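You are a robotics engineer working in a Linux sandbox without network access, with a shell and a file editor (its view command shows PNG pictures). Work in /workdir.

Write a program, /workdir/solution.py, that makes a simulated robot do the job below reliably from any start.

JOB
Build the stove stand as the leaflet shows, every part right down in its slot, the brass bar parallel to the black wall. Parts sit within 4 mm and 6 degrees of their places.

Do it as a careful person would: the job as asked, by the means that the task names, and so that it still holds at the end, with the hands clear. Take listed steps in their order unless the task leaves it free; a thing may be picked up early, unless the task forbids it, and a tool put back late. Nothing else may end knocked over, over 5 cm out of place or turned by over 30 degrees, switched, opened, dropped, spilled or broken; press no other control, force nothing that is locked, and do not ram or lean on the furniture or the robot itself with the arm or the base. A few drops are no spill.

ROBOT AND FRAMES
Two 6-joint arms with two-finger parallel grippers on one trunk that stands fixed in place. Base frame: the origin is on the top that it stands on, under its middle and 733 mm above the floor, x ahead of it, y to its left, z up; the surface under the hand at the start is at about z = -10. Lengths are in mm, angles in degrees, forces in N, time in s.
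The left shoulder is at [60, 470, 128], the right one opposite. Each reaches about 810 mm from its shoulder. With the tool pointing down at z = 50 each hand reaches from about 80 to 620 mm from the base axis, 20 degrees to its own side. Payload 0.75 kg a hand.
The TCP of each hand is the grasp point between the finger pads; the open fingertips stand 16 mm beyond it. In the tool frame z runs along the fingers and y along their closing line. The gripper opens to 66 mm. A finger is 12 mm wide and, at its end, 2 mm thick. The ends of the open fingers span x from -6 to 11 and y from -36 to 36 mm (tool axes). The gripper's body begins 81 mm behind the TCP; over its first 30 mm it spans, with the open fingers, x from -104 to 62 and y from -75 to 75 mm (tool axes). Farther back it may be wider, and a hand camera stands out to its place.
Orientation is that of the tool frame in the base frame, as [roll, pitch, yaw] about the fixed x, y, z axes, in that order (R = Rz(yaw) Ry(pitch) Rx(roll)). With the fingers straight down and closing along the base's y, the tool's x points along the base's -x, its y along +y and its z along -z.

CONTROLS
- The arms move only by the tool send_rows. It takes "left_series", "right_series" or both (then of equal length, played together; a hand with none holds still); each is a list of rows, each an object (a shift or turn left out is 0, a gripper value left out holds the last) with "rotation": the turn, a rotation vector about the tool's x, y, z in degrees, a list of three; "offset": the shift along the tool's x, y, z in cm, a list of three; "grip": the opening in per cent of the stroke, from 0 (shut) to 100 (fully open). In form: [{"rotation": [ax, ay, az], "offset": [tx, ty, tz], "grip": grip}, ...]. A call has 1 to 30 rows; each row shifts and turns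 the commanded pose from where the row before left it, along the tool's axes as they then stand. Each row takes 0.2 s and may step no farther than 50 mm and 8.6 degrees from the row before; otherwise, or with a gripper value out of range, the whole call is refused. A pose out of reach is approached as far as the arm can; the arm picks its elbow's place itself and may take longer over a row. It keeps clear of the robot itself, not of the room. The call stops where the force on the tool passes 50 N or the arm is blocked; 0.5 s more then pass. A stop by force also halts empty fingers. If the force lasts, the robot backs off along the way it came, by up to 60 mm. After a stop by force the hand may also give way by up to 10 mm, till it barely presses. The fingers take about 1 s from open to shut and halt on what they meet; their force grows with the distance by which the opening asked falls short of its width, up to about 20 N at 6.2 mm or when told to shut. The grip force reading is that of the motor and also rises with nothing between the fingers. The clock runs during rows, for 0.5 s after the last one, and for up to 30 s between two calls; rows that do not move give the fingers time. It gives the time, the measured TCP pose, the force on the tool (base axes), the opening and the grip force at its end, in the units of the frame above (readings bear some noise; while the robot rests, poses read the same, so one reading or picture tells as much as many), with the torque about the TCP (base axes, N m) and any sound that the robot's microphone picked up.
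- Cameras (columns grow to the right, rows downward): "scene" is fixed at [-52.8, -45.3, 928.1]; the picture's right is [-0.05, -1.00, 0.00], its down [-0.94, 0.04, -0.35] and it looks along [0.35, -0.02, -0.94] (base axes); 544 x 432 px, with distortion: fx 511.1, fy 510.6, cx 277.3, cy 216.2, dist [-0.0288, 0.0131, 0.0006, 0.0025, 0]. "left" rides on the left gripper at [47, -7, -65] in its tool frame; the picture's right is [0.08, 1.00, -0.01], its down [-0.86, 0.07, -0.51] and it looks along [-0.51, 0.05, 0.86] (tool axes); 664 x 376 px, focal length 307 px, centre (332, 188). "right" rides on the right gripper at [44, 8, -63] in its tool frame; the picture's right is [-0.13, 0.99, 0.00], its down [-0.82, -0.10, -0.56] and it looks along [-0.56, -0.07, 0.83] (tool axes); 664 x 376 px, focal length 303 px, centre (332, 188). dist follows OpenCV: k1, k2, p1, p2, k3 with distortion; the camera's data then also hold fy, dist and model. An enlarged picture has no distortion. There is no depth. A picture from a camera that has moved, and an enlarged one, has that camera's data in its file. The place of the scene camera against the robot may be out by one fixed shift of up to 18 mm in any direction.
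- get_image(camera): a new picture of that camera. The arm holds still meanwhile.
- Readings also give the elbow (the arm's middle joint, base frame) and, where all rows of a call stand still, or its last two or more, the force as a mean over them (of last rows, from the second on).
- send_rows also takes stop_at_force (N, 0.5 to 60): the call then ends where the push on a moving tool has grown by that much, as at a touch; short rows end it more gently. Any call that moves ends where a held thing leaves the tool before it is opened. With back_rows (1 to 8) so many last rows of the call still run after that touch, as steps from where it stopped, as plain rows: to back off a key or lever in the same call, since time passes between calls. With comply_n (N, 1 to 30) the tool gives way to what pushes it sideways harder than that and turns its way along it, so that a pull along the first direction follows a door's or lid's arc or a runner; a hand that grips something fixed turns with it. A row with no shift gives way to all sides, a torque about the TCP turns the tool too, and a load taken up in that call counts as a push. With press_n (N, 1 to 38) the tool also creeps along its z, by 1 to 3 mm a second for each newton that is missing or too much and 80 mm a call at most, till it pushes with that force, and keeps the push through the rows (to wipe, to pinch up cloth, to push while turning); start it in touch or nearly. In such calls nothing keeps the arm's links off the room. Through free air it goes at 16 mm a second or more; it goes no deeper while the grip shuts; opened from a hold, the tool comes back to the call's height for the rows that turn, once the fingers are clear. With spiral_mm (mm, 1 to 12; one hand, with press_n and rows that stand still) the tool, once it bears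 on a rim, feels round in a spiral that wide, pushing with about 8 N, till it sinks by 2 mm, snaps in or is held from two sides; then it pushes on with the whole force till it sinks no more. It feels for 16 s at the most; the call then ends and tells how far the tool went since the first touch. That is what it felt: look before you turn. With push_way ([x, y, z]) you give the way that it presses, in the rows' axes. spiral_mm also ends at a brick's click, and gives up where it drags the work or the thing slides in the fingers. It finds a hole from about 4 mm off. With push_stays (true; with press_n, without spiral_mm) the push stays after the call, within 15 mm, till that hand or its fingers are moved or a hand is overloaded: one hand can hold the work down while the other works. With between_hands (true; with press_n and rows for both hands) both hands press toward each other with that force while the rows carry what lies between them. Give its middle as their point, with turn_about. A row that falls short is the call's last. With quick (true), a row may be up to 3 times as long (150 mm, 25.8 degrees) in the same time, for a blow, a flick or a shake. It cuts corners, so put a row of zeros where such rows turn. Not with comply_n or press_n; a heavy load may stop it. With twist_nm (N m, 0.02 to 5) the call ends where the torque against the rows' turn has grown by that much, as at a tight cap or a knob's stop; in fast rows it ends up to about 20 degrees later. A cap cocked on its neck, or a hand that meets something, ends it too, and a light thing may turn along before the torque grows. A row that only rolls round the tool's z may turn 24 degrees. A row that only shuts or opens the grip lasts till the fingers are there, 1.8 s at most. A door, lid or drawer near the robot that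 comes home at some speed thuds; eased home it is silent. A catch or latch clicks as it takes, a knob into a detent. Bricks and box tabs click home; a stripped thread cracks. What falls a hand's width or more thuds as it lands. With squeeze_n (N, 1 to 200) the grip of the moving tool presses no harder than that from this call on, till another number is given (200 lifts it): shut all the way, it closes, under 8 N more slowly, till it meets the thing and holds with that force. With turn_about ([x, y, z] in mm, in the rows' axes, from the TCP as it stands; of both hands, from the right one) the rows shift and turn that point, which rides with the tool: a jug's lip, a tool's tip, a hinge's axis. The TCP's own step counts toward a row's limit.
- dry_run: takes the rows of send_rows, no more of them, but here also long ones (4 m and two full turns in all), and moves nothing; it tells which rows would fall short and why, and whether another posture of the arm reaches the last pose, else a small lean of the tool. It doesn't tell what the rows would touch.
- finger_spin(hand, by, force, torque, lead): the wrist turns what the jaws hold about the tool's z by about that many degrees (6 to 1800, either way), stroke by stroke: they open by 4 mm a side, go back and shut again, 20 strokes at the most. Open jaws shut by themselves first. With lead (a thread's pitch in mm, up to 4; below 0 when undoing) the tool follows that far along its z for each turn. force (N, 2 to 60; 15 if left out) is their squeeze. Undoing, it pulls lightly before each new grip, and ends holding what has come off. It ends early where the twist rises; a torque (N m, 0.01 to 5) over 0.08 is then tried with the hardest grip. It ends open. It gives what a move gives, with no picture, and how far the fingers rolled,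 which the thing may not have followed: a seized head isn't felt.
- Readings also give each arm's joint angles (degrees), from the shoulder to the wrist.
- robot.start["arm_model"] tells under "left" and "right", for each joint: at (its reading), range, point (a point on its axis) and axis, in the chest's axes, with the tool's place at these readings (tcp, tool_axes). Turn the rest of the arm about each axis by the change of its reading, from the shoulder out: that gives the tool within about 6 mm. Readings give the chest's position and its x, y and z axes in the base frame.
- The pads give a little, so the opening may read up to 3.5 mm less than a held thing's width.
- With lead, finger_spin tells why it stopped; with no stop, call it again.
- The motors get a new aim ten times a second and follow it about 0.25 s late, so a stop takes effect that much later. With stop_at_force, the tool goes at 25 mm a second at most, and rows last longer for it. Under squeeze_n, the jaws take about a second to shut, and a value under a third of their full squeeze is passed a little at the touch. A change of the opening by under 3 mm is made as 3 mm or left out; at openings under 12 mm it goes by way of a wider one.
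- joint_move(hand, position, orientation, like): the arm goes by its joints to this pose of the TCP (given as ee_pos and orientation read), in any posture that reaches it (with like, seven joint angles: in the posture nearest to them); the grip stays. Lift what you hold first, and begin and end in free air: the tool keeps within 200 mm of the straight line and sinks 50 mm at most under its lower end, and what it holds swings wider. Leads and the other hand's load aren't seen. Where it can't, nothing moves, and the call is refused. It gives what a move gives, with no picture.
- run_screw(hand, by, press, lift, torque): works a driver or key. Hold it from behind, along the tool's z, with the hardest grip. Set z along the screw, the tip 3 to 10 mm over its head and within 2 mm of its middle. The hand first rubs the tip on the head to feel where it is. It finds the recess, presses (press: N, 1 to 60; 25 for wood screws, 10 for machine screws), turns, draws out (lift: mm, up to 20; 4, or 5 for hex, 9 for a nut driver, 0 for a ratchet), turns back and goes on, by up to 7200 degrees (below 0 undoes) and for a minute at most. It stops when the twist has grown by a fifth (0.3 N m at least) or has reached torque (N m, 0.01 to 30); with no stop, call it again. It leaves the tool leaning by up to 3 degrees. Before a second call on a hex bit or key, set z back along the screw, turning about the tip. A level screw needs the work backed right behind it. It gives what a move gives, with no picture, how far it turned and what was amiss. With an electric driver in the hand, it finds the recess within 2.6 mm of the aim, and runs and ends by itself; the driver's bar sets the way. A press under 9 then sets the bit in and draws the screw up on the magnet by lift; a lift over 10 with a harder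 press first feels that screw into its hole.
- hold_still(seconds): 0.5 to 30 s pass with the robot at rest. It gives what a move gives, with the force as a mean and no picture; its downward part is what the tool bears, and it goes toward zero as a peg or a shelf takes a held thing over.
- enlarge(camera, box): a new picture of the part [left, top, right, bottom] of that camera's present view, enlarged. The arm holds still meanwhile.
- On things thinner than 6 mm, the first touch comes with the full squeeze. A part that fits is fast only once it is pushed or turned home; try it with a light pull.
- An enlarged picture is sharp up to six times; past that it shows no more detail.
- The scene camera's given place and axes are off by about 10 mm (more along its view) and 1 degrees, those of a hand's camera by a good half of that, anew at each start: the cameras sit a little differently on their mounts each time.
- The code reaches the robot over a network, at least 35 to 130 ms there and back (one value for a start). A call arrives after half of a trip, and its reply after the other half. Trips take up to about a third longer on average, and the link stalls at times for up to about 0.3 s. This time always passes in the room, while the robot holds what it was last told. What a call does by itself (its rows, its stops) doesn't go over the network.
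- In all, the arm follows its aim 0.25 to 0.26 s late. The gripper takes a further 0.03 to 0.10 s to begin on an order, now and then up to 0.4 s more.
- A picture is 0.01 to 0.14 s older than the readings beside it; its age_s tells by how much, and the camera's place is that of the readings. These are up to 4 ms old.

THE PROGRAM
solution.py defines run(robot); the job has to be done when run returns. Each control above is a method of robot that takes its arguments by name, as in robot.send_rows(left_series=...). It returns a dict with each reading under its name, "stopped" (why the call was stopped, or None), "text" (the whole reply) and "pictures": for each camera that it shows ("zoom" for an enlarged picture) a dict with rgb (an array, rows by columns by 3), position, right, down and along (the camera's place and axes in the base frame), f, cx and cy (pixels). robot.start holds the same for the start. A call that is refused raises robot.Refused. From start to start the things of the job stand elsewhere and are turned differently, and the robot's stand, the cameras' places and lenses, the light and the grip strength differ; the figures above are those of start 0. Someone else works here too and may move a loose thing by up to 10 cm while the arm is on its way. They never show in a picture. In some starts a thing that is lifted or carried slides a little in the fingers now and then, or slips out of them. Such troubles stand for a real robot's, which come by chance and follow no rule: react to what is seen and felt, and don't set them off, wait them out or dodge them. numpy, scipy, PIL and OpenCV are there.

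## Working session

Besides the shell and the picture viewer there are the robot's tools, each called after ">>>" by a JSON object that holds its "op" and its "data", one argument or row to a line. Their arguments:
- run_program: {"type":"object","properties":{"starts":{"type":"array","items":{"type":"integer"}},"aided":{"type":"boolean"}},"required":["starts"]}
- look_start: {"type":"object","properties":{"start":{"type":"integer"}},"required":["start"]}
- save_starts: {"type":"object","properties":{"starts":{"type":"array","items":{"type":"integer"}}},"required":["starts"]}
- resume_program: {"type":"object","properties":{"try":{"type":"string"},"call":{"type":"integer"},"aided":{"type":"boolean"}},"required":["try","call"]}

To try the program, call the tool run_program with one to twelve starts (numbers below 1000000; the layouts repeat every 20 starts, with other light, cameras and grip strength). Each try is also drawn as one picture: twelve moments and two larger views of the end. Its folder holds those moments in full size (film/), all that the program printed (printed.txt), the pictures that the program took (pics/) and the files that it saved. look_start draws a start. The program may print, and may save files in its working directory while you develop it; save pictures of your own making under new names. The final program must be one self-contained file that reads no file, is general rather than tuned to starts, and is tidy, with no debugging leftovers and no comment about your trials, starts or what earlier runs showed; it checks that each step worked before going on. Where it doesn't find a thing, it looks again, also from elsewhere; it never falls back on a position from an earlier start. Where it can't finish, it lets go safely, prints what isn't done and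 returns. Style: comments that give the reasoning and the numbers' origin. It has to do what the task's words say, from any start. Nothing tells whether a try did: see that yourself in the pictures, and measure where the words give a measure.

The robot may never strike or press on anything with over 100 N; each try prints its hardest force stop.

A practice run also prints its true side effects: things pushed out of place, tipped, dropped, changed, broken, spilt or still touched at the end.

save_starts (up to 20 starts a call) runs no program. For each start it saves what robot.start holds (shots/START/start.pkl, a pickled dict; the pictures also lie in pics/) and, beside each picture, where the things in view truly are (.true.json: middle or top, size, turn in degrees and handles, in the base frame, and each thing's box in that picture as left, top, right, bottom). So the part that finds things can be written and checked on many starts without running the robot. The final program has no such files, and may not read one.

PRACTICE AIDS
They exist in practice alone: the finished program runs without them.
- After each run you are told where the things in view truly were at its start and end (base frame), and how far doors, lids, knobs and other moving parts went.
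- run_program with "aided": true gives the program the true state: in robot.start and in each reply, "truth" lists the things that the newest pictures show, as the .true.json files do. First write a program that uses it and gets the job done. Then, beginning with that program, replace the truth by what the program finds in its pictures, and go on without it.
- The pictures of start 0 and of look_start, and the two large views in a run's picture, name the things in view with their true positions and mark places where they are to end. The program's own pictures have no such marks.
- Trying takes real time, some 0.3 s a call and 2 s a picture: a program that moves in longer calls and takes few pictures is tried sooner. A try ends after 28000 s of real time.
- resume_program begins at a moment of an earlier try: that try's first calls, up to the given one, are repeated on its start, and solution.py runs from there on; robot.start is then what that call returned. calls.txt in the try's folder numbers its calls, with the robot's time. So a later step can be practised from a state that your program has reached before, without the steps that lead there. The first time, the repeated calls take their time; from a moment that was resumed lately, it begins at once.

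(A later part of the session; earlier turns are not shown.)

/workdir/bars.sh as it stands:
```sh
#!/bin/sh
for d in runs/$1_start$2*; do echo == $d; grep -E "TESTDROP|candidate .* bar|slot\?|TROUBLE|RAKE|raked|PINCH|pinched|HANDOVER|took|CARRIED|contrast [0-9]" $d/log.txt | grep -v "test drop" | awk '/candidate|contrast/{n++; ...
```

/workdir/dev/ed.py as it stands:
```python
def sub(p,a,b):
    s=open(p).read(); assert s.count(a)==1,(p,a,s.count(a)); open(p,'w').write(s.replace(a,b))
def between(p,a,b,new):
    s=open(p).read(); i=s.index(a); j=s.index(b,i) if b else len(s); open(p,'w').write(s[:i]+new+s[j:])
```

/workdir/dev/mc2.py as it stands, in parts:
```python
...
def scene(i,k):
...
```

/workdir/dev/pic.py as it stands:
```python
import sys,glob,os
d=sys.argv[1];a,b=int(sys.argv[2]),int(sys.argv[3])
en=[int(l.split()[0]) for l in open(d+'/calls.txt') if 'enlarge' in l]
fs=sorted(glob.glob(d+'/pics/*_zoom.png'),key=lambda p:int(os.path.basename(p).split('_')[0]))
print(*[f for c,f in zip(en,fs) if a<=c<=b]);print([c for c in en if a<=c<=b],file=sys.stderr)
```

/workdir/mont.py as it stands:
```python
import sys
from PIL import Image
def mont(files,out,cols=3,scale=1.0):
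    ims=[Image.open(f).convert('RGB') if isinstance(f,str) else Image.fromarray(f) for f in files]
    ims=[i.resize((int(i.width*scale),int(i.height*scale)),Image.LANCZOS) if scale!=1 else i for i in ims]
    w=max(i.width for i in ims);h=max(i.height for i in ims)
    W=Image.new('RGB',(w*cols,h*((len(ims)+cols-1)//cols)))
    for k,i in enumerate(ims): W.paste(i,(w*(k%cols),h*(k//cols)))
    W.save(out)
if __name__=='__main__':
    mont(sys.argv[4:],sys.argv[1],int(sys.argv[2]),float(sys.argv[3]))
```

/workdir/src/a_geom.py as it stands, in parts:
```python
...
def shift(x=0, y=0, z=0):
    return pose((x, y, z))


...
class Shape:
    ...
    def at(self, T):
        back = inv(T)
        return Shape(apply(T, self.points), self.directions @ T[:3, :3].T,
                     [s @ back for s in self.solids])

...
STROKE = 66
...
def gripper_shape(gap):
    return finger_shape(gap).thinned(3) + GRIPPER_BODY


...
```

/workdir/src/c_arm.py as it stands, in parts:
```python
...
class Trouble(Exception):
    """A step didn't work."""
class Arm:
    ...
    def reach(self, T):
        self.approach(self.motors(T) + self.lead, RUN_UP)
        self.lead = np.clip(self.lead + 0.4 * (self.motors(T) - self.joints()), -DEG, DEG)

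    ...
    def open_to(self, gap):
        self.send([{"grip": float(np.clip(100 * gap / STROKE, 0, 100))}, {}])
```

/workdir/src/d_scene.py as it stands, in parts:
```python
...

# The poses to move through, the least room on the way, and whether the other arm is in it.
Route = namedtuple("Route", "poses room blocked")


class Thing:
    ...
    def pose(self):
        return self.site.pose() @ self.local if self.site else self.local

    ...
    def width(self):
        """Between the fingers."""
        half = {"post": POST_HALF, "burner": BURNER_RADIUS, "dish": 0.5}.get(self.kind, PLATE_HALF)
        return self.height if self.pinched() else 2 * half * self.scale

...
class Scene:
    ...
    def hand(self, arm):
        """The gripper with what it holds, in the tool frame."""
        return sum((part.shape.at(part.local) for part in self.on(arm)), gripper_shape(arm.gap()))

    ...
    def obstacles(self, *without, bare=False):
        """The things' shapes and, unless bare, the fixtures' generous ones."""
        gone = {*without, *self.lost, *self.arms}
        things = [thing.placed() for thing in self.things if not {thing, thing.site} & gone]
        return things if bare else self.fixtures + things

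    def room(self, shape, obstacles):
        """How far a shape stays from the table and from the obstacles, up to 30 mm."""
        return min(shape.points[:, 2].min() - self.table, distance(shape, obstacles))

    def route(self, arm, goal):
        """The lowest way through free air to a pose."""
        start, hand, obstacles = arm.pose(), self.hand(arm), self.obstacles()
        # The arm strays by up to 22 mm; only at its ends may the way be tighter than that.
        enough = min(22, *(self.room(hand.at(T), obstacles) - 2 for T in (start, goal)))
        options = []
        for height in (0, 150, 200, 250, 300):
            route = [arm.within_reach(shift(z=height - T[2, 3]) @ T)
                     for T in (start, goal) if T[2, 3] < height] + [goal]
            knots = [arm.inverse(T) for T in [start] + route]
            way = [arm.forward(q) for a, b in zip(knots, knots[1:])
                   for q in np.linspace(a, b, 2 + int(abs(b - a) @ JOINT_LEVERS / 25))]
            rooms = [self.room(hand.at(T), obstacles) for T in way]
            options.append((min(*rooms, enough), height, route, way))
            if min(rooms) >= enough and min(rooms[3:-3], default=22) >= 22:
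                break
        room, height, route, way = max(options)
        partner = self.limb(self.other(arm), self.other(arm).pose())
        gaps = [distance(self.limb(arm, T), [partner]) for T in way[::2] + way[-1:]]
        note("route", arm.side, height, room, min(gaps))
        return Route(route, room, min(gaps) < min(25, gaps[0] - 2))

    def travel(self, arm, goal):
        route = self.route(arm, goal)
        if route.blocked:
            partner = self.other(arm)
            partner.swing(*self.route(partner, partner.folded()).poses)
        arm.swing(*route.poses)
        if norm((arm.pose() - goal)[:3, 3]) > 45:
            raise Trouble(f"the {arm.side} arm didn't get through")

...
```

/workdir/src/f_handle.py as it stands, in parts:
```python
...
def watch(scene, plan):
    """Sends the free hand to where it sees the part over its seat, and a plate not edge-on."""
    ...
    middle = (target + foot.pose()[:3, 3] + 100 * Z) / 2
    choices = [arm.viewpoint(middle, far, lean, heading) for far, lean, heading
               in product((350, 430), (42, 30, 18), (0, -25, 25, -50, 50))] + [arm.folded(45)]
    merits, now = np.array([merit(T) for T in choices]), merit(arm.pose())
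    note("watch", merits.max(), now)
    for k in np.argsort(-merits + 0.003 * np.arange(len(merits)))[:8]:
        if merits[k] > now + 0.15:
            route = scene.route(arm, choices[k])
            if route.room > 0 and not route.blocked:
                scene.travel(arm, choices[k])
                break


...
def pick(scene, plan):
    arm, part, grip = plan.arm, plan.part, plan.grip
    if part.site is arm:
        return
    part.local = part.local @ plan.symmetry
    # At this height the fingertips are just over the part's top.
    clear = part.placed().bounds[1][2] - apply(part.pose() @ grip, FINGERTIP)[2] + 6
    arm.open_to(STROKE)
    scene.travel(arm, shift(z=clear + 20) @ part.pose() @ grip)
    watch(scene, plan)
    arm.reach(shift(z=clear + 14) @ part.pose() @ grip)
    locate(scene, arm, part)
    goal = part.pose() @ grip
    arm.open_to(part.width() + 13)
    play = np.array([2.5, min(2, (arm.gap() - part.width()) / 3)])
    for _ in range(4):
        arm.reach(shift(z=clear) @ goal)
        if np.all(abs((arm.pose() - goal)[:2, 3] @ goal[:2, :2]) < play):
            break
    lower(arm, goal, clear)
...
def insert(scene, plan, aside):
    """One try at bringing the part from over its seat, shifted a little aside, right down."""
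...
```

>>> {"op": "run_program", "data": {
  "starts": [153,143,61,66,78,140,148,149,150,152,154,159]
}}

```text
start 153: the program ran to its end; ended at 1057 s after 586 calls; force stops 0; side effects: none; picture: runs/038_start153/film.png
truly, at the start (base frame, mm): cast foot middle [408.0, -60.0, 5.0], turned -93.0 degrees; priming dish middle [224.0, -74.0, 1.0], turned -83.0 degrees; purple burner middle [271.0, 376.0, 10.0], turned -78.0 degrees; grooved post middle [254.0, 275.0, 43.0], turned 179.0 degrees; grooved post middle [255.0, 228.0, 43.0], turned 91.0 degrees; grooved post middle [255.0, 181.0, 43.0], turned -95.0 degrees; grooved post middle [256.0, 134.0, 43.0], turned 177.0 degrees; vented wall middle [405.0, -414.0, 32.0], turned 169.0 degrees; vented wall middle [412.0, -379.0, 32.0], turned 169.0 degrees; vented wall middle [419.0, -344.0, 32.0], turned 169.0 degrees; port wall middle [426.0, -309.0, 32.0], turned 169.0 degrees; brass cross bar middle [440.0, -239.0, 15.0], turned 169.0 degrees; steel cross bar middle [433.0, -274.0, 15.0], turned 169.0 degrees; plate holder middle [423.0, -326.0, 3.0], turned -101.0 degrees; post holder middle [255.0, 204.0, 4.0], turned -89.0 degrees; leaflet middle [617.0, 11.0, 120.0], turned -92.0 degrees
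truly, at the end (base frame, mm): cast foot middle [351.0, -17.0, 5.0], turned -69.0 degrees; purple burner middle [353.0, -17.0, 29.0], turned 65.0 degrees; grooved post middle [323.0, -80.0, 42.0], turned 111.0 degrees; grooved post middle [379.0, 46.0, 42.0], turned 112.0 degrees; grooved post middle [288.0, 11.0, 42.0], turned -69.0 degrees; grooved post middle [414.0, -45.0, 42.0], turned 22.0 degrees; vented wall middle [396.0, 1.0, 49.0], turned 111.0 degrees; vented wall middle [334.0, 29.0, 49.0], turned 22.0 degrees; vented wall middle [368.0, -63.0, 49.0], turned -159.0 degrees; port wall middle [305.0, -34.0, 49.0], turned -69.0 degrees; brass cross bar middle [351.0, -17.0, 80.0], turned -69.0 degrees; steel cross bar middle [352.0, -16.0, 80.0], turned 21.0 degrees; plate holder middle [425.0, -326.0, 3.0], turned -102.0 degrees; post holder middle [255.0, 205.0, 4.0], turned -89.0 degrees
The stand is built.

start 143: the program ran to its end; ended at 1070 s after 635 calls; force stops 0; side effects: none; picture: runs/038_start143/film.png
truly, at the start (base frame, mm): cast foot middle [225.0, 63.0, 10.0], turned 76.0 degrees; priming dish middle [286.0, 240.0, 6.0], turned -148.0 degrees; purple burner middle [365.0, -65.0, 16.0], turned 161.0 degrees; grooved post middle [442.0, 282.0, 51.0], turned 58.0 degrees; grooved post middle [420.0, 236.0, 51.0], turned 149.0 degrees; grooved post middle [399.0, 190.0, 51.0], turned 65.0 degrees; grooved post middle [377.0, 144.0, 51.0], turned 161.0 degrees; vented wall middle [228.0, -330.0, 39.0], turned 166.0 degrees; vented wall middle [238.0, -292.0, 39.0], turned 166.0 degrees; vented wall middle [247.0, -255.0, 39.0], turned 166.0 degrees; port wall middle [257.0, -218.0, 39.0], turned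 166.0 degrees; brass cross bar middle [276.0, -143.0, 21.0], turned 166.0 degrees; steel cross bar middle [267.0, -180.0, 21.0], turned 166.0 degrees; plate holder middle [252.0, -236.0, 8.0], turned -104.0 degrees; post holder middle [409.0, 213.0, 9.0], turned -115.0 degrees; leaflet middle [648.0, 28.0, 136.0], turned -112.0 degrees
truly, at the end (base frame, mm): cast foot middle [191.0, 4.0, 10.0], turned 91.0 degrees; priming dish middle [191.0, 5.0, 24.0], turned -117.0 degrees; purple burner middle [191.0, 6.0, 36.0], turned -46.0 degrees; grooved post middle [139.0, -49.0, 50.0], turned 1.0 degrees; grooved post middle [244.0, -48.0, 50.0], turned 91.0 degrees; grooved post middle [243.0, 58.0, 50.0], turned 1.0 degrees; grooved post middle [137.0, 56.0, 50.0], turned 91.0 degrees; vented wall middle [189.0, 57.0, 58.0], turned 1.0 degrees; vented wall middle [243.0, 6.0, 58.0], turned -89.0 degrees; vented wall middle [190.0, -48.0, 58.0], turned -179.0 degrees; port wall middle [138.0, 3.0, 57.0], turned -89.0 degrees; brass cross bar middle [190.0, 5.0, 92.0], turned 91.0 degrees; steel cross bar middle [190.0, 4.0, 92.0], turned -179.0 degrees; plate holder middle [263.0, -221.0, 8.0], turned -104.0 degrees; post holder middle [405.0, 215.0, 9.0], turned -115.0 degrees
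The stand is built.

start 61: the program ran to its end; ended at 1055 s after 608 calls; force stops 5, the hardest at 56 N; side effects: ss bar1 was dropped, not set down; picture: runs/038_start61/film.png
truly, at the start (base frame, mm): cast foot middle [421.0, -88.0, 5.0], turned -92.0 degrees; priming dish middle [223.0, 110.0, 0.0], turned 136.0 degrees; purple burner middle [201.0, 9.0, 12.0], turned 35.0 degrees; grooved post middle [403.0, 249.0, 51.0], turned 97.0 degrees; grooved post middle [410.0, 192.0, 51.0], turned -80.0 degrees; grooved post middle [417.0, 135.0, 51.0], turned -80.0 degrees; grooved post middle [423.0, 78.0, 51.0], turned 97.0 degrees; vented wall middle [257.0, -464.0, 38.0], turned 163.0 degrees; vented wall middle [270.0, -423.0, 38.0], turned 163.0 degrees; vented wall middle [283.0, -381.0, 38.0], turned 163.0 degrees; port wall middle [295.0, -342.0, 38.0], turned 163.0 degrees; brass cross bar middle [321.0, -257.0, 18.0], turned 163.0 degrees; steel cross bar middle [309.0, -298.0, 18.0], turned -17.0 degrees; post holder middle [413.0, 163.0, 4.0], turned -83.0 degrees; plate holder middle [289.0, -360.0, 3.0], turned -107.0 degrees; leaflet middle [693.0, 9.0, 134.0], turned -104.0 degrees
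truly, at the end (base frame, mm): cast foot middle [274.0, -35.0, 5.0], turned -75.0 degrees; priming dish middle [275.0, -35.0, 21.0], turned -123.0 degrees; purple burner middle [277.0, -35.0, 35.0], turned 50.0 degrees; grooved post middle [348.0, -76.0, 50.0], turned 15.0 degrees; grooved post middle [232.0, -107.0, 50.0], turned -75.0 degrees; grooved post middle [316.0, 39.0, 50.0], turned -74.0 degrees; grooved post middle [201.0, 7.0, 50.0], turned 105.0 degrees; vented wall middle [260.0, 22.0, 59.0], turned 15.0 degrees; vented wall middle [332.0, -20.0, 59.0], turned 105.0 degrees; vented wall middle [289.0, -93.0, 59.0], turned -165.0 degrees; port wall middle [218.0, -51.0, 59.0], turned -75.0 degrees; brass cross bar middle [274.0, -35.0, 98.0], turned 104.0 degrees; steel cross bar middle [316.0, -130.0, 4.0], turned 4.0 degrees; plate holder middle [286.0, -369.0, 3.0], turned -107.0 degrees; post holder middle [411.0, 165.0, 4.0], turned -83.0 degrees
Not done: stopped in row 21 (right hand): the force on the tool passed its limit at 55 N (the readings are from after the stop).
Parts still to be fitted: steel bar

start 66: the program ran to its end; ended at 952 s after 550 calls; force stops 0; side effects: none; picture: runs/038_start66/film.png
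truly, at the start (base frame, mm): cast foot middle [276.0, 18.0, 5.0], turned 22.0 degrees; priming dish middle [388.0, 102.0, 1.0], turned 10.0 degrees; purple burner middle [150.0, 275.0, 11.0], turned -116.0 degrees; grooved post middle [348.0, 326.0, 46.0], turned 104.0 degrees; grooved post middle [360.0, 277.0, 46.0], turned 104.0 degrees; grooved post middle [373.0, 228.0, 46.0], turned 104.0 degrees; grooved post middle [385.0, 178.0, 46.0], turned -161.0 degrees; vented wall middle [414.0, -363.0, 34.0], turned -143.0 degrees; vented wall middle [391.0, -331.0, 34.0], turned -143.0 degrees; vented wall middle [368.0, -300.0, 34.0], turned -143.0 degrees; port wall middle [345.0, -269.0, 34.0], turned -143.0 degrees; brass cross bar middle [299.0, -207.0, 16.0], turned -143.0 degrees; steel cross bar middle [322.0, -238.0, 16.0], turned -143.0 degrees; plate holder middle [356.0, -285.0, 3.0], turned -53.0 degrees; post holder middle [366.0, 252.0, 4.0], turned -76.0 degrees; leaflet middle [699.0, -8.0, 140.0], turned -77.0 degrees
truly, at the end (base frame, mm): cast foot middle [276.0, 18.0, 5.0], turned 22.0 degrees; priming dish middle [275.0, 17.0, 19.0], turned 64.0 degrees; purple burner middle [275.0, 17.0, 31.0], turned -123.0 degrees; grooved post middle [247.0, -51.0, 45.0], turned 22.0 degrees; grooved post middle [206.0, 46.0, 45.0], turned 112.0 degrees; grooved post middle [304.0, 87.0, 45.0], turned 112.0 degrees; grooved post middle [345.0, -11.0, 45.0], turned -158.0 degrees; vented wall middle [297.0, -31.0, 53.0], turned -157.0 degrees; vented wall middle [256.0, 67.0, 53.0], turned 22.0 degrees; vented wall middle [324.0, 37.0, 53.0], turned 113.0 degrees; port wall middle [226.0, -3.0, 53.0], turned -68.0 degrees; brass cross bar middle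 [276.0, 18.0, 87.0], turned 113.0 degrees; steel cross bar middle [277.0, 17.0, 87.0], turned -157.0 degrees; plate holder middle [357.0, -285.0, 3.0], turned -54.0 degrees; post holder middle [366.0, 252.0, 4.0], turned -76.0 degrees
The stand is built.

start 78: the program ran to its end; ended at 960 s after 551 calls; force stops 0; side effects: none; picture: runs/038_start78/film.png
truly, at the start (base frame, mm): cast foot middle [297.0, 5.0, 7.0], turned 167.0 degrees; priming dish middle [219.0, 399.0, 3.0], turned -112.0 degrees; purple burner middle [107.0, 228.0, 12.0], turned -51.0 degrees; grooved post middle [369.0, 271.0, 44.0], turned 157.0 degrees; grooved post middle [350.0, 230.0, 44.0], turned 68.0 degrees; grooved post middle [331.0, 189.0, 44.0], turned 65.0 degrees; grooved post middle [311.0, 147.0, 44.0], turned 65.0 degrees; vented wall middle [281.0, -305.0, 33.0], turned -168.0 degrees; vented wall middle [274.0, -272.0, 33.0], turned -168.0 degrees; vented wall middle [267.0, -238.0, 33.0], turned -168.0 degrees; port wall middle [261.0, -206.0, 33.0], turned -168.0 degrees; brass cross bar middle [247.0, -136.0, 17.0], turned -168.0 degrees; steel cross bar middle [254.0, -170.0, 17.0], turned -168.0 degrees; post holder middle [340.0, 209.0, 6.0], turned -115.0 degrees; plate holder middle [264.0, -221.0, 5.0], turned -78.0 degrees; leaflet middle [586.0, 133.0, 120.0], turned -88.0 degrees
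truly, at the end (base frame, mm): cast foot middle [288.0, -17.0, 7.0], turned 168.0 degrees; priming dish middle [289.0, -17.0, 20.0], turned 143.0 degrees; purple burner middle [290.0, -18.0, 31.0], turned -32.0 degrees; grooved post middle [232.0, -54.0, 43.0], turned 78.0 degrees; grooved post middle [325.0, -73.0, 43.0], turned 168.0 degrees; grooved post middle [344.0, 20.0, 43.0], turned -12.0 degrees; grooved post middle [251.0, 39.0, 43.0], turned -12.0 degrees; vented wall middle [297.0, 29.0, 50.0], turned -12.0 degrees; vented wall middle [335.0, -26.0, 50.0], turned -101.0 degrees; vented wall middle [279.0, -63.0, 50.0], turned 168.0 degrees; port wall middle [241.0, -8.0, 50.0], turned -101.0 degrees; brass cross bar middle [287.0, -17.0, 81.0], turned 79.0 degrees; steel cross bar middle [287.0, -17.0, 81.0], turned -11.0 degrees; plate holder middle [264.0, -227.0, 5.0], turned -78.0 degrees; post holder middle [336.0, 211.0, 6.0], turned -115.0 degrees
The stand is built.

start 140: the program ran to its end; ended at 951 s after 545 calls; force stops 0; side effects: none; picture: runs/038_start140/film.png
truly, at the start (base frame, mm): cast foot middle [267.0, -64.0, 1.0], turned 10.0 degrees; priming dish middle [171.0, 223.0, -3.0], turned 68.0 degrees; purple burner middle [170.0, 85.0, 6.0], turned 158.0 degrees; grooved post middle [365.0, 221.0, 36.0], turned 96.0 degrees; grooved post middle [369.0, 178.0, 36.0], turned 96.0 degrees; grooved post middle [373.0, 135.0, 36.0], turned -172.0 degrees; grooved post middle [378.0, 91.0, 36.0], turned -82.0 degrees; vented wall middle [348.0, -411.0, 26.0], turned 164.0 degrees; vented wall middle [357.0, -379.0, 26.0], turned 164.0 degrees; vented wall middle [366.0, -347.0, 26.0], turned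 164.0 degrees; port wall middle [375.0, -317.0, 26.0], turned 164.0 degrees; brass cross bar middle [394.0, -252.0, 10.0], turned 164.0 degrees; steel cross bar middle [385.0, -284.0, 10.0], turned 164.0 degrees; post holder middle [371.0, 156.0, 0.0], turned -84.0 degrees; leaflet middle [538.0, 54.0, 115.0], turned -91.0 degrees; plate holder middle [371.0, -331.0, -1.0], turned -106.0 degrees
truly, at the end (base frame, mm): cast foot middle [265.0, -44.0, 1.0], turned 20.0 degrees; priming dish middle [265.0, -45.0, 13.0], turned -35.0 degrees; purple burner middle [265.0, -46.0, 23.0], turned 148.0 degrees; grooved post middle [324.0, -71.0, 35.0], turned 21.0 degrees; grooved post middle [238.0, -103.0, 35.0], turned 111.0 degrees; grooved post middle [206.0, -18.0, 35.0], turned -160.0 degrees; grooved post middle [292.0, 14.0, 35.0], turned -69.0 degrees; vented wall middle [307.0, -29.0, 42.0], turned -69.0 degrees; vented wall middle [249.0, -3.0, 42.0], turned -160.0 degrees; vented wall middle [282.0, -87.0, 42.0], turned -160.0 degrees; port wall middle [222.0, -61.0, 42.0], turned -69.0 degrees; brass cross bar middle [266.0, -45.0, 72.0], turned -68.0 degrees; steel cross bar middle [265.0, -45.0, 72.0], turned 21.0 degrees; plate holder middle [365.0, -344.0, -1.0], turned -107.0 degrees; post holder middle [365.0, 164.0, 0.0], turned -84.0 degrees
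The stand is built.

start 148: the program ran to its end; ended at 1459 s after 694 calls; force stops 0; side effects: none; picture: runs/038_start148/film.png
truly, at the start (base frame, mm): cast foot middle [340.0, 83.0, 9.0], turned 101.0 degrees; priming dish middle [214.0, 203.0, 6.0], turned -167.0 degrees; purple burner middle [253.0, 351.0, 14.0], turned 162.0 degrees; grooved post middle [427.0, 334.0, 45.0], turned 78.0 degrees; grooved post middle [417.0, 291.0, 45.0], turned 78.0 degrees; grooved post middle [408.0, 248.0, 45.0], turned 78.0 degrees; grooved post middle [399.0, 204.0, 45.0], turned 78.0 degrees; vented wall middle [383.0, -238.0, 35.0], turned -178.0 degrees; vented wall middle [382.0, -204.0, 35.0], turned -178.0 degrees; vented wall middle [381.0, -170.0, 35.0], turned -178.0 degrees; port wall middle [380.0, -138.0, 35.0], turned -178.0 degrees; brass cross bar middle [377.0, -70.0, 19.0], turned -178.0 degrees; steel cross bar middle [378.0, -103.0, 19.0], turned -178.0 degrees; post holder middle [413.0, 269.0, 8.0], turned -102.0 degrees; plate holder middle [380.0, -154.0, 7.0], turned -88.0 degrees; leaflet middle [595.0, 59.0, 116.0], turned -80.0 degrees
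truly, at the end (base frame, mm): cast foot middle [220.0, -17.0, 9.0], turned 171.0 degrees; priming dish middle [219.0, -16.0, 21.0], turned -84.0 degrees; purple burner middle [219.0, -15.0, 32.0], turned -137.0 degrees; grooved post middle [272.0, 21.0, 44.0], turned -8.0 degrees; grooved post middle [181.0, 35.0, 44.0], turned -8.0 degrees; grooved post middle [167.0, -56.0, 44.0], turned 81.0 degrees; grooved post middle [258.0, -69.0, 44.0], turned -100.0 degrees; vented wall middle [225.0, 28.0, 51.0], turned -8.0 degrees; vented wall middle [266.0, -24.0, 51.0], turned -98.0 degrees; vented wall middle [213.0, -63.0, 51.0], turned 172.0 degrees; port wall middle [174.0, -11.0, 51.0], turned -98.0 degrees; brass cross bar middle [219.0, -18.0, 81.0], turned 83.0 degrees; steel cross bar middle [324.0, -84.0, 25.0], turned -180.0 degrees; post holder middle [409.0, 271.0, 8.0], turned -103.0 degrees; plate holder middle [377.0, -168.0, 7.0], turned -89.0 degrees
Not done: the steel bar is nowhere that it could be picked up from.
Parts still to be fitted: steel bar

start 149: the program ran to its end; ended at 1342 s after 650 calls; force stops 0; side effects: none; picture: runs/038_start149/film.png
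truly, at the start (base frame, mm): cast foot middle [213.0, -1.0, 11.0], turned -172.0 degrees; priming dish middle [361.0, -5.0, 7.0], turned -85.0 degrees; purple burner middle [267.0, 259.0, 16.0], turned -93.0 degrees; grooved post middle [398.0, 334.0, 48.0], turned 87.0 degrees; grooved post middle [396.0, 288.0, 48.0], turned 87.0 degrees; grooved post middle [394.0, 242.0, 48.0], turned 87.0 degrees; grooved post middle [391.0, 196.0, 48.0], turned 87.0 degrees; vented wall middle [306.0, -318.0, 37.0], turned -168.0 degrees; vented wall middle [298.0, -283.0, 37.0], turned -168.0 degrees; vented wall middle [291.0, -249.0, 37.0], turned -168.0 degrees; port wall middle [284.0, -217.0, 37.0], turned -168.0 degrees; brass cross bar middle [269.0, -147.0, 21.0], turned -168.0 degrees; steel cross bar middle [276.0, -181.0, 21.0], turned -168.0 degrees; plate holder middle [287.0, -232.0, 9.0], turned -78.0 degrees; post holder middle [395.0, 265.0, 10.0], turned -93.0 degrees; leaflet middle [558.0, -17.0, 130.0], turned -95.0 degrees
truly, at the end (base frame, mm): cast foot middle [213.0, -1.0, 11.0], turned -172.0 degrees; priming dish middle [212.0, 0.0, 24.0], turned -49.0 degrees; purple burner middle [212.0, -1.0, 35.0], turned -118.0 degrees; grooved post middle [268.0, -41.0, 47.0], turned 8.0 degrees; grooved post middle [173.0, -55.0, 47.0], turned 8.0 degrees; grooved post middle [254.0, 54.0, 47.0], turned 8.0 degrees; grooved post middle [159.0, 40.0, 47.0], turned 9.0 degrees; vented wall middle [206.0, 46.0, 54.0], turned 8.0 degrees; vented wall middle [261.0, 7.0, 54.0], turned -81.0 degrees; vented wall middle [220.0, -48.0, 54.0], turned -172.0 degrees; port wall middle [166.0, -8.0, 54.0], turned -82.0 degrees; brass cross bar middle [212.0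, -1.0, 85.0], turned 99.0 degrees; steel cross bar middle [269.0, -24.0, 89.0], turned -170.0 degrees; post holder middle [394.0, 266.0, 10.0], turned -93.0 degrees; plate holder middle [288.0, -229.0, 9.0], turned -79.0 degrees
Not done: the steel bar isn't where it should be.
Parts still to be fitted: steel bar

start 150: the program ran to its end; ended at 915 s after 518 calls; force stops 0; side effects: none; picture: runs/038_start150/film.png
truly, at the start (base frame, mm): cast foot middle [285.0, -26.0, 6.0], turned -69.0 degrees; priming dish middle [157.0, 220.0, 2.0], turned 36.0 degrees; purple burner middle [120.0, 23.0, 11.0], turned 19.0 degrees; grooved post middle [367.0, 311.0, 42.0], turned 79.0 degrees; grooved post middle [362.0, 267.0, 42.0], turned 83.0 degrees; grooved post middle [357.0, 223.0, 42.0], turned 83.0 degrees; grooved post middle [351.0, 178.0, 42.0], turned 83.0 degrees; vented wall middle [144.0, -344.0, 32.0], turned -179.0 degrees; vented wall middle [143.0, -311.0, 32.0], turned -179.0 degrees; vented wall middle [142.0, -277.0, 32.0], turned -179.0 degrees; port wall middle [141.0, -244.0, 32.0], turned -179.0 degrees; brass cross bar middle [140.0, -175.0, 15.0], turned -179.0 degrees; steel cross bar middle [140.0, -209.0, 15.0], turned -179.0 degrees; post holder middle [359.0, 245.0, 5.0], turned -97.0 degrees; leaflet middle [512.0, -115.0, 118.0], turned -101.0 degrees; plate holder middle [142.0, -260.0, 4.0], turned -89.0 degrees
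truly, at the end (base frame, mm): cast foot middle [285.0, -26.0, 6.0], turned -69.0 degrees; priming dish middle [284.0, -26.0, 18.0], turned 59.0 degrees; purple burner middle [285.0, -26.0, 29.0], turned 9.0 degrees; grooved post middle [345.0, -53.0, 41.0], turned 22.0 degrees; grooved post middle [258.0, -86.0, 41.0], turned 21.0 degrees; grooved post middle [311.0, 34.0, 41.0], turned 21.0 degrees; grooved post middle [225.0, 0.0, 41.0], turned 21.0 degrees; vented wall middle [301.0, -70.0, 48.0], turned -159.0 degrees; vented wall middle [268.0, 17.0, 48.0], turned 22.0 degrees; vented wall middle [327.0, -9.0, 48.0], turned -69.0 degrees; port wall middle [241.0, -44.0, 48.0], turned -69.0 degrees; brass cross bar middle [284.0, -27.0, 78.0], turned -69.0 degrees; steel cross bar middle [284.0, -27.0, 78.0], turned 23.0 degrees; post holder middle [358.0, 245.0, 5.0], turned -97.0 degrees; plate holder middle [142.0, -264.0, 4.0], turned -89.0 degrees
The stand is built.

start 152: the program ran to its end; ended at 956 s after 552 calls; force stops 0; side effects: none; picture: runs/038_start152/film.png
truly, at the start (base frame, mm): cast foot middle [240.0, 3.0, 4.0], turned 105.0 degrees; priming dish middle [-50.0, 280.0, 1.0], turned 109.0 degrees; purple burner middle [107.0, -4.0, 10.0], turned -16.0 degrees; grooved post middle [226.0, 343.0, 42.0], turned 93.0 degrees; grooved post middle [229.0, 297.0, 42.0], turned 93.0 degrees; grooved post middle [231.0, 250.0, 42.0], turned -81.0 degrees; grooved post middle [234.0, 204.0, 42.0], turned 93.0 degrees; vented wall middle [374.0, -293.0, 31.0], turned -152.0 degrees; vented wall middle [357.0, -262.0, 31.0], turned -152.0 degrees; vented wall middle [340.0, -231.0, 31.0], turned -152.0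 degrees; port wall middle [324.0, -201.0, 31.0], turned -152.0 degrees; brass cross bar middle [290.0, -137.0, 15.0], turned -152.0 degrees; steel cross bar middle [307.0, -169.0, 15.0], turned -152.0 degrees; plate holder middle [332.0, -215.0, 3.0], turned -62.0 degrees; leaflet middle [474.0, 98.0, 125.0], turned -75.0 degrees; post holder middle [230.0, 274.0, 3.0], turned -87.0 degrees
truly, at the end (base frame, mm): cast foot middle [240.0, 3.0, 4.0], turned 105.0 degrees; priming dish middle [240.0, 3.0, 17.0], turned 154.0 degrees; purple burner middle [239.0, 3.0, 29.0], turned 61.0 degrees; grooved post middle [180.0, 37.0, 41.0], turned 16.0 degrees; grooved post middle [274.0, 63.0, 41.0], turned 105.0 degrees; grooved post middle [299.0, -31.0, 41.0], turned -75.0 degrees; grooved post middle [206.0, -56.0, 41.0], turned 105.0 degrees; vented wall middle [226.0, 50.0, 48.0], turned 15.0 degrees; vented wall middle [287.0, 16.0, 48.0], turned 105.0 degrees; vented wall middle [252.0, -43.0, 48.0], turned -164.0 degrees; port wall middle [194.0, -10.0, 48.0], turned -75.0 degrees; brass cross bar middle [239.0, 3.0, 80.0], turned -75.0 degrees; steel cross bar middle [239.0, 2.0, 80.0], turned -164.0 degrees; post holder middle [229.0, 276.0, 3.0], turned -87.0 degrees; plate holder middle [334.0, -220.0, 3.0], turned -62.0 degrees
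The stand is built.

start 154: the program ran to its end; ended at 1034 s after 609 calls; force stops 0; side effects: none; picture: runs/038_start154/film.png
truly, at the start (base frame, mm): cast foot middle [216.0, -110.0, 8.0], turned 34.0 degrees; priming dish middle [372.0, -136.0, 4.0], turned 53.0 degrees; purple burner middle [444.0, -51.0, 14.0], turned -9.0 degrees; grooved post middle [283.0, 196.0, 49.0], turned -12.0 degrees; grooved post middle [271.0, 147.0, 49.0], turned 77.0 degrees; grooved post middle [260.0, 98.0, 49.0], turned 75.0 degrees; grooved post middle [248.0, 49.0, 49.0], turned 74.0 degrees; vented wall middle [235.0, -540.0, 37.0], turned 169.0 degrees; vented wall middle [242.0, -502.0, 37.0], turned 169.0 degrees; vented wall middle [249.0, -465.0, 37.0], turned 169.0 degrees; port wall middle [256.0, -427.0, 37.0], turned 169.0 degrees; brass cross bar middle [271.0, -352.0, 19.0], turned 169.0 degrees; steel cross bar middle [263.0, -390.0, 19.0], turned 169.0 degrees; plate holder middle [253.0, -446.0, 6.0], turned -101.0 degrees
truly, at the end (base frame, mm): cast foot middle [177.0, -42.0, 8.0], turned 68.0 degrees; priming dish middle [178.0, -42.0, 22.0], turned 89.0 degrees; purple burner middle [179.0, -42.0, 34.0], turned 26.0 degrees; grooved post middle [109.0, -71.0, 48.0], turned -112.0 degrees; grooved post middle [246.0, -14.0, 48.0], turned -22.0 degrees; grooved post middle [149.0, 26.0, 48.0], turned 68.0 degrees; grooved post middle [206.0, -111.0, 48.0], turned 68.0 degrees; vented wall middle [225.0, -62.0, 55.0], turned -112.0 degrees; vented wall middle [157.0, -90.0, 55.0], turned 158.0 degrees; vented wall middle [198.0, 6.0, 55.0], turned 158.0 degrees; port wall middle [129.0, -23.0, 55.0], turned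 -112.0 degrees; brass cross bar middle [177.0, -42.0, 89.0], turned -114.0 degrees; steel cross bar middle [177.0, -42.0, 89.0], turned -22.0 degrees; plate holder middle [255.0, -443.0, 6.0], turned -101.0 degrees
The stand is built.

start 159: the program ran to its end; ended at 1164 s after 656 calls; force stops 0; side effects: none; picture: runs/038_start159/film.png
truly, at the start (base frame, mm): cast foot middle [331.0, 6.0, 7.0], turned 158.0 degrees; priming dish middle [180.0, 70.0, 3.0], turned 142.0 degrees; purple burner middle [318.0, 395.0, 13.0], turned 136.0 degrees; grooved post middle [376.0, 308.0, 47.0], turned 89.0 degrees; grooved post middle [376.0, 258.0, 47.0], turned -177.0 degrees; grooved post middle [375.0, 209.0, 47.0], turned 89.0 degrees; grooved post middle [374.0, 159.0, 47.0], turned 89.0 degrees; vented wall middle [261.0, -337.0, 36.0], turned -170.0 degrees; vented wall middle [255.0, -300.0, 36.0], turned -170.0 degrees; vented wall middle [248.0, -263.0, 36.0], turned -170.0 degrees; port wall middle [242.0, -227.0, 36.0], turned -170.0 degrees; brass cross bar middle [228.0, -151.0, 18.0], turned -170.0 degrees; steel cross bar middle [235.0, -188.0, 18.0], turned -170.0 degrees; plate holder middle [245.0, -244.0, 5.0], turned -80.0 degrees; post holder middle [375.0, 234.0, 6.0], turned -91.0 degrees; leaflet middle [596.0, -36.0, 131.0], turned -83.0 degrees
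truly, at the end (base frame, mm): cast foot middle [282.0, -21.0, 7.0], turned 173.0 degrees; priming dish middle [283.0, -21.0, 21.0], turned 171.0 degrees; purple burner middle [284.0, -21.0, 33.0], turned -81.0 degrees; grooved post middle [327.0, -78.0, 46.0], turned 173.0 degrees; grooved post middle [225.0, -66.0, 46.0], turned 83.0 degrees; grooved post middle [340.0, 24.0, 46.0], turned -7.0 degrees; grooved post middle [237.0, 36.0, 46.0], turned -7.0 degrees; vented wall middle [289.0, 31.0, 54.0], turned -7.0 degrees; vented wall middle [333.0, -28.0, 54.0], turned -97.0 degrees; vented wall middle [276.0, -73.0, 54.0], turned 173.0 degrees; port wall middle [231.0, -15.0, 54.0], turned -97.0 degrees; brass cross bar middle [283.0, -22.0, 87.0], turned -97.0 degrees; steel cross bar middle [283.0, -22.0, 87.0], turned -7.0 degrees; post holder middle [374.0, 235.0, 6.0], turned -90.0 degrees; plate holder middle [246.0, -241.0, 5.0], turned -80.0 degrees
The stand is built.
```

```bash
cd /workdir && cp -r src old/src038; n=$(grep -n "TESTDROP" runs/038_start61/log.txt | tail -1 | cut -d: -f1); sed -n "$n,\$p" runs/038_start61/log.txt | grep -v "\]     \(steel\|foot\|plate\)" | cut -c1-190 | head -48; ./bars.sh 038 148 30 | cut -c1-150;  ./bars.sh 038 149 34 | cut -c1-150
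```

```text
[546] TESTDROP [311.58 -66.84 170.72]
[547] TROUBLE test drop
[554] CHECKPOINT 11 930.7
[554] route right 0 22 30
[556] route right 0 22 30
[558] route right 0 22 30
[560] slot? []
[560] route right 0 22 30
[562] route right 0 22 30
[564] route right 0 22 30
[566] candidate steel bar 0.77 [ 309.36 -135.3     3.66] [-0.16 88.88] 0.95 621 [0.   0.02 1.  ] [0.28 0.3  0.  ]
[566] candidate steel bar 0.72 [ 309.38 -135.24    3.62] [-0.15 89.05] 0.95 619 [0.   0.02 1.  ] [0.28 0.3  0.  ]
[566] candidate steel bar 0.71 [ 309.34 -135.35    3.71] [-0.18 88.69] 0.95 621 [0.   0.02 1.  ] [0.28 0.3  0.  ]
[566] slot? [(0.77, 0), (0.72, 0), (0.71, 0)]
[566] PLAN steel bar right 3.1 40.0
[566] seated? steel bar [   9.12 -105.28  -92.63] [ -1.09   0.26 -10.54]
[566] PLAN steel bar right 3.1 40.0
[567] route right 300 -14.14 30
[568] REPLY 988.4 stopped in row 30 (right hand): the force on the tool passed its limit at 50 N (the readings are from after the stop); the commanded pose is now the measured one []
[569] TROUBLE stopped in row 30 (right hand): the force on the tool passed its limit at 50 N (the readings are from after the stop)
[574] PLAN steel bar right 3.1 40.0
[574] seated? steel bar [   9.12 -105.28  -92.63] [ -1.09   0.26 -10.54]
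[574] PLAN steel bar right 3.1 40.0
[575] route right 300 -14.14 30
[576] REPLY 1001.0 stopped in row 21 (right hand): the force on the tool passed its limit at 53 N (the readings are from after the stop); the commanded pose is now the measured one []
[577] TROUBLE stopped in row 21 (right hand): the force on the tool passed its limit at 53 N (the readings are from after the stop)
[582] PLAN steel bar right 3.1 40.0
[582] seated? steel bar [   9.12 -105.28  -92.63] [ -1.09   0.26 -10.54]
[582] PLAN steel bar right 3.1 40.0
[583] route right 300 -14.14 30
[584] REPLY 1013.6 stopped in row 22 (right hand): the force on the tool passed its limit at 53 N (the readings are from after the stop); the commanded pose is now the measured one []
[585] TROUBLE stopped in row 22 (right hand): the force on the tool passed its limit at 53 N (the readings are from after the stop)
[590] PLAN steel bar right 3.1 40.0
[590] seated? steel bar [   9.12 -105.28  -92.63] [ -1.09   0.26 -10.54]
[590] PLAN steel bar right 3.1 40.0
[591] route right 300 -14.14 30
[592] REPLY 1026.0 stopped in row 21 (right hand): the force on the tool passed its limit at 56 N (the readings are from after the stop); the commanded pose is now the measured one []
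[593] TROUBLE stopped in row 21 (right hand): the force on the tool passed its limit at 56 N (the readings are from after the stop)
[598] PLAN steel bar right 3.1 40.0
[598] seated? steel bar [   9.12 -105.28  -92.63] [ -1.09   0.26 -10.54]
[598] PLAN steel bar right 3.1 40.0
[599] route right 300 -14.14 30
[600] REPLY 1038.8 stopped in row 21 (right hand): the force on the tool passed its limit at 55 N (the readings are from after the stop); the commanded pose is now the measured one []
[601] TROUBLE stopped in row 21 (right hand): the force on the tool passed its limit at 55 N (the readings are from after the stop)
[606] route left 0 22 30
[607] route right 0 22 30
== runs/038_start148
[446] TESTDROP [398.3  -76.83 123.4 ]
2 x [460] candidate brass bar 0.66 [375.59 -71.98  19.83] [0.   1.12] 0.85 600 [ 0.03 -1.    0.02] [
[460] slot? [(0.79, 0), (0.66, 0)]
[460] PINCH right [-15.67   0.    16.  ] 0.41
[472] pinched 18.4 19.32 [-0.2  0.8 11.5]
[473] HANDOVER left 0.66 [280.     0.   190.95] [-15.5   0.   23.1   0.    0.    0. ]
[484] took 1.3 18.4
[519] TESTDROP [283.21 -30.1  146.16]
[533] slot? []
[539] slot? []
[546] slot? []
[553] slot? []
[553] TROUBLE the steel bar is nowhere that it could be picked up from
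[564] slot? []
[570] slot? []
[577] slot? []
[584] slot? []
[595] slot? []
[601] slot? []
[608] slot? []
[615] slot? []
[626] slot? []
[632] slot? []
1 x [639] candidate steel bar 0.61 [387.79 -72.11  18.61] [-0.06 -2.36] 0.82 449 [-0.02  1.   -0.04]
[639] slot? [(0.61, 0)]
[646] slot? [(0.61, 0)]
[646] PINCH right [-10.67   0.    16.  ] 0.29
[656] pinched 1.3 19.32 [-2.2 -4.3  6.7]
[656] TROUBLE the steel bar isn't where it should be
[667] slot? []
== runs/038_start149
[393] TESTDROP [ 287.79 -148.4   111.27]
2 x [407] candidate brass bar 0.65 [ 263.52 -144.1    19.5 ] [ -0.95 -26.64] 0.91 432 [ 0.07 -0.89 -
[407] slot? [(0.7, 0), (0.65, 0)]
[407] PINCH right [11.25  0.   16.  ] 0.31
[418] pinched 19.4 20.17 [-0.2 -2.  11.6]
[419] HANDOVER left 0.59 [280.     0.   191.43] [20.5   0.   23.54  0.    0.    0.  ]
[430] took 1.4 19.4
[467] TESTDROP [233.38  -3.09 154.67]
[482] slot? []
[488] slot? [(0.69, 1), (0.69, 1), (0.72, 1)]
[497] TROUBLE the steel bar isn't where it should be
2 x [507] candidate steel bar 0.63 [ 268.22 -149.75   29.71] [ 0.51 75.6 ] 0.84 645 [ 0.06 -0.24  0.
[507] slot? [(0.6, 1), (0.61, 1), (0.6, 1), (0.55, 0), (0.63, 0)]
1 x [514] candidate steel bar 0.67 [ 274.59 -135.82   19.03] [2.58 1.15] 0.87 528 [-0.21  0.98  0.02
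[514] slot? [(0.6, 1), (0.61, 1), (0.6, 1), (0.55, 0), (0.63, 0), (0.67, 0)]
[521] slot? [(0.6, 1), (0.61, 1), (0.6, 1), (0.55, 0), (0.63, 0), (0.67, 0)]
1 x [529] candidate steel bar 0.62 [ 266.09 -144.62   25.57] [-0.44 67.44] 0.83 374 [-0.09  0.37  0.
[529] slot? [(0.6, 1), (0.61, 1), (0.6, 1), (0.55, 0), (0.63, 0), (0.67, 0), (0.62, 0)]
[529] PINCH right [-11.25   0.    16.  ] 0.55
[537] pinched 0.0 20.17 [ 0.4 -1.1  8.2]
1 x [548] candidate steel bar 0.68 [ 275.03 -180.92   27.  ] [-0.08 71.65] 0.87 510 [ 0.06 -0.31  0.
[548] slot? [(0.63, 1), (0.6, 1), (0.6, 1), (0.56, 0)]
3 x [555] candidate steel bar 0.66 [ 275.84 -134.06   19.98] [1.18 2.32] 0.85 520 [-0.2   0.98  0.04
[555] slot? [(0.63, 1), (0.6, 1), (0.6, 1), (0.56, 0), (0.66, 0), (0.73, 0), (0.54, 0)]
[573] slot? [(0.58, 1), (0.56, 1), (0.6, 1)]
[580] slot? [(0.58, 1), (0.56, 1), (0.6, 1)]
[587] slot? [(0.58, 1), (0.56, 1), (0.6, 1)]
[595] slot? [(0.58, 1), (0.56, 1), (0.6, 1)]
1 x [614] candidate steel bar 0.63 [ 268.91 -147.85   29.17] [ 0.12 75.44] 0.83 640 [ 0.05 -0.25  0.
[614] slot? [(0.51, 1), (0.44, 1), (0.49, 1), (0.63, 0)]
[621] slot? [(0.51, 1), (0.44, 1), (0.49, 1), (0.63, 0)]
[628] slot? [(0.51, 1), (0.44, 1), (0.49, 1), (0.63, 0)]
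[636] slot? [(0.51, 1), (0.44, 1), (0.49, 1), (0.63, 0)]
```

```bash
cd /workdir && cat > /tmp/e6.py <<'E'
import sys; sys.path.insert(0,'dev')
from ed import *
sub('src/d_scene.py','''# The poses to move through, the least room on the way, and whether the other arm is in it.
Route = namedtuple("Route", "poses room blocked")
''','''# The poses to move through, the least room on the way, and whether a thing or an arm is in it.
Route = namedtuple("Route", "poses room meets_thing meets_arm")
''')
sub('src/d_scene.py','''        return Route(route, room, min(gaps) < min(25, gaps[0] - 2))
''','''        things = self.obstacles(bare=True)
        rooms = [self.room(hand.at(T), things) for T in way] if room < 0 else [room]
        return Route(route, room, min(rooms) < min(0, rooms[0]) - 3,
                     min(gaps) < min(25, gaps[0] - 2))
''')
sub('src/d_scene.py','''        if route.blocked:
''','''        if route.meets_thing:
            raise Trouble(f"the {arm.side} hand has no free way")
        if route.meets_arm:
''')
sub('src/f_handle.py','not route.blocked','not route.meets_arm')
sub('src/f_handle.py','''    arm.open_to(STROKE)
    scene.travel(arm, shift(z=clear + 20) @ part.pose() @ grip)
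    watch(scene, plan)
    arm.reach(shift(z=clear + 14) @ part.pose() @ grip)
''','''    over = shift(z=clear + 14) @ part.pose() @ grip
    # Wide open they hide the least, but beside the stand there may be no room for that.
    roomy = scene.room(gripper_shape(STROKE).at(over), scene.obstacles(part, bare=True)) > 3
    arm.open_to(STROKE if roomy else part.width() + 13)
    scene.travel(arm, shift(z=6) @ over)
    watch(scene, plan)
    arm.reach(over)
''')
E
python3 /tmp/e6.py; python3 dev/pic.py runs/038_start148 526 540 > /tmp/l1; python3 dev/pic.py runs/038_start149 475 483 > /tmp/l2; python3 mont.py /tmp/m1.png 3 0.75 $(cat /tmp/l1 /tmp/l2); cat dev/replay.py
```

```text
from off import *
class Out(Exception): pass
for d in sys.argv[1:]:
    d='/workdir/runs/'+d;en=[int(l.split()[0]) for l in open(d+'/calls.txt') if 'enlarge' in l]
    ends=[int(l.split(']')[0][1:]) for l in open(d+'/log.txt') if 'slot?' in l];C=cks(d);n=0
    for p,q in zip(C,C[1:]+['ck9999.pkl']):
        sc=load(p)
        if not sc.lost or sc.lost[-1].kind!='bar': continue
        n+=1
        if n>3: break
        a,b=[int(x.split('ck')[-1][:-4]) for x in (p,q)];t=sc.lost[-1]
        groups=[[c for c in en if c<=e][-3:] for e in ends if a<e<=b]
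        def cr(sc,th,h,m=None):
            if not groups: raise Out
            return views_of(sc,d,groups.pop(0),sc.arms.index(sc.nearest_arm(th.middle())))
        S.circle_round=cr;L=[];S.note=lambda *a:L.append(a[1]) if a[0]=='slot?' else None;t0=time.time()
        try: recover(sc,t);r=(t.site and t.site.name,t.middle().round(),'up %.2f'%t.pose()[2,2])
        except (Out,Trouble): r=('none',)
        print(d[-11:],a,t.name,*r,len(L),L[-1:],round(time.time()-t0),flush=True)[529, 531, 533, 535, 537, 539]
[477, 479, 482]
```

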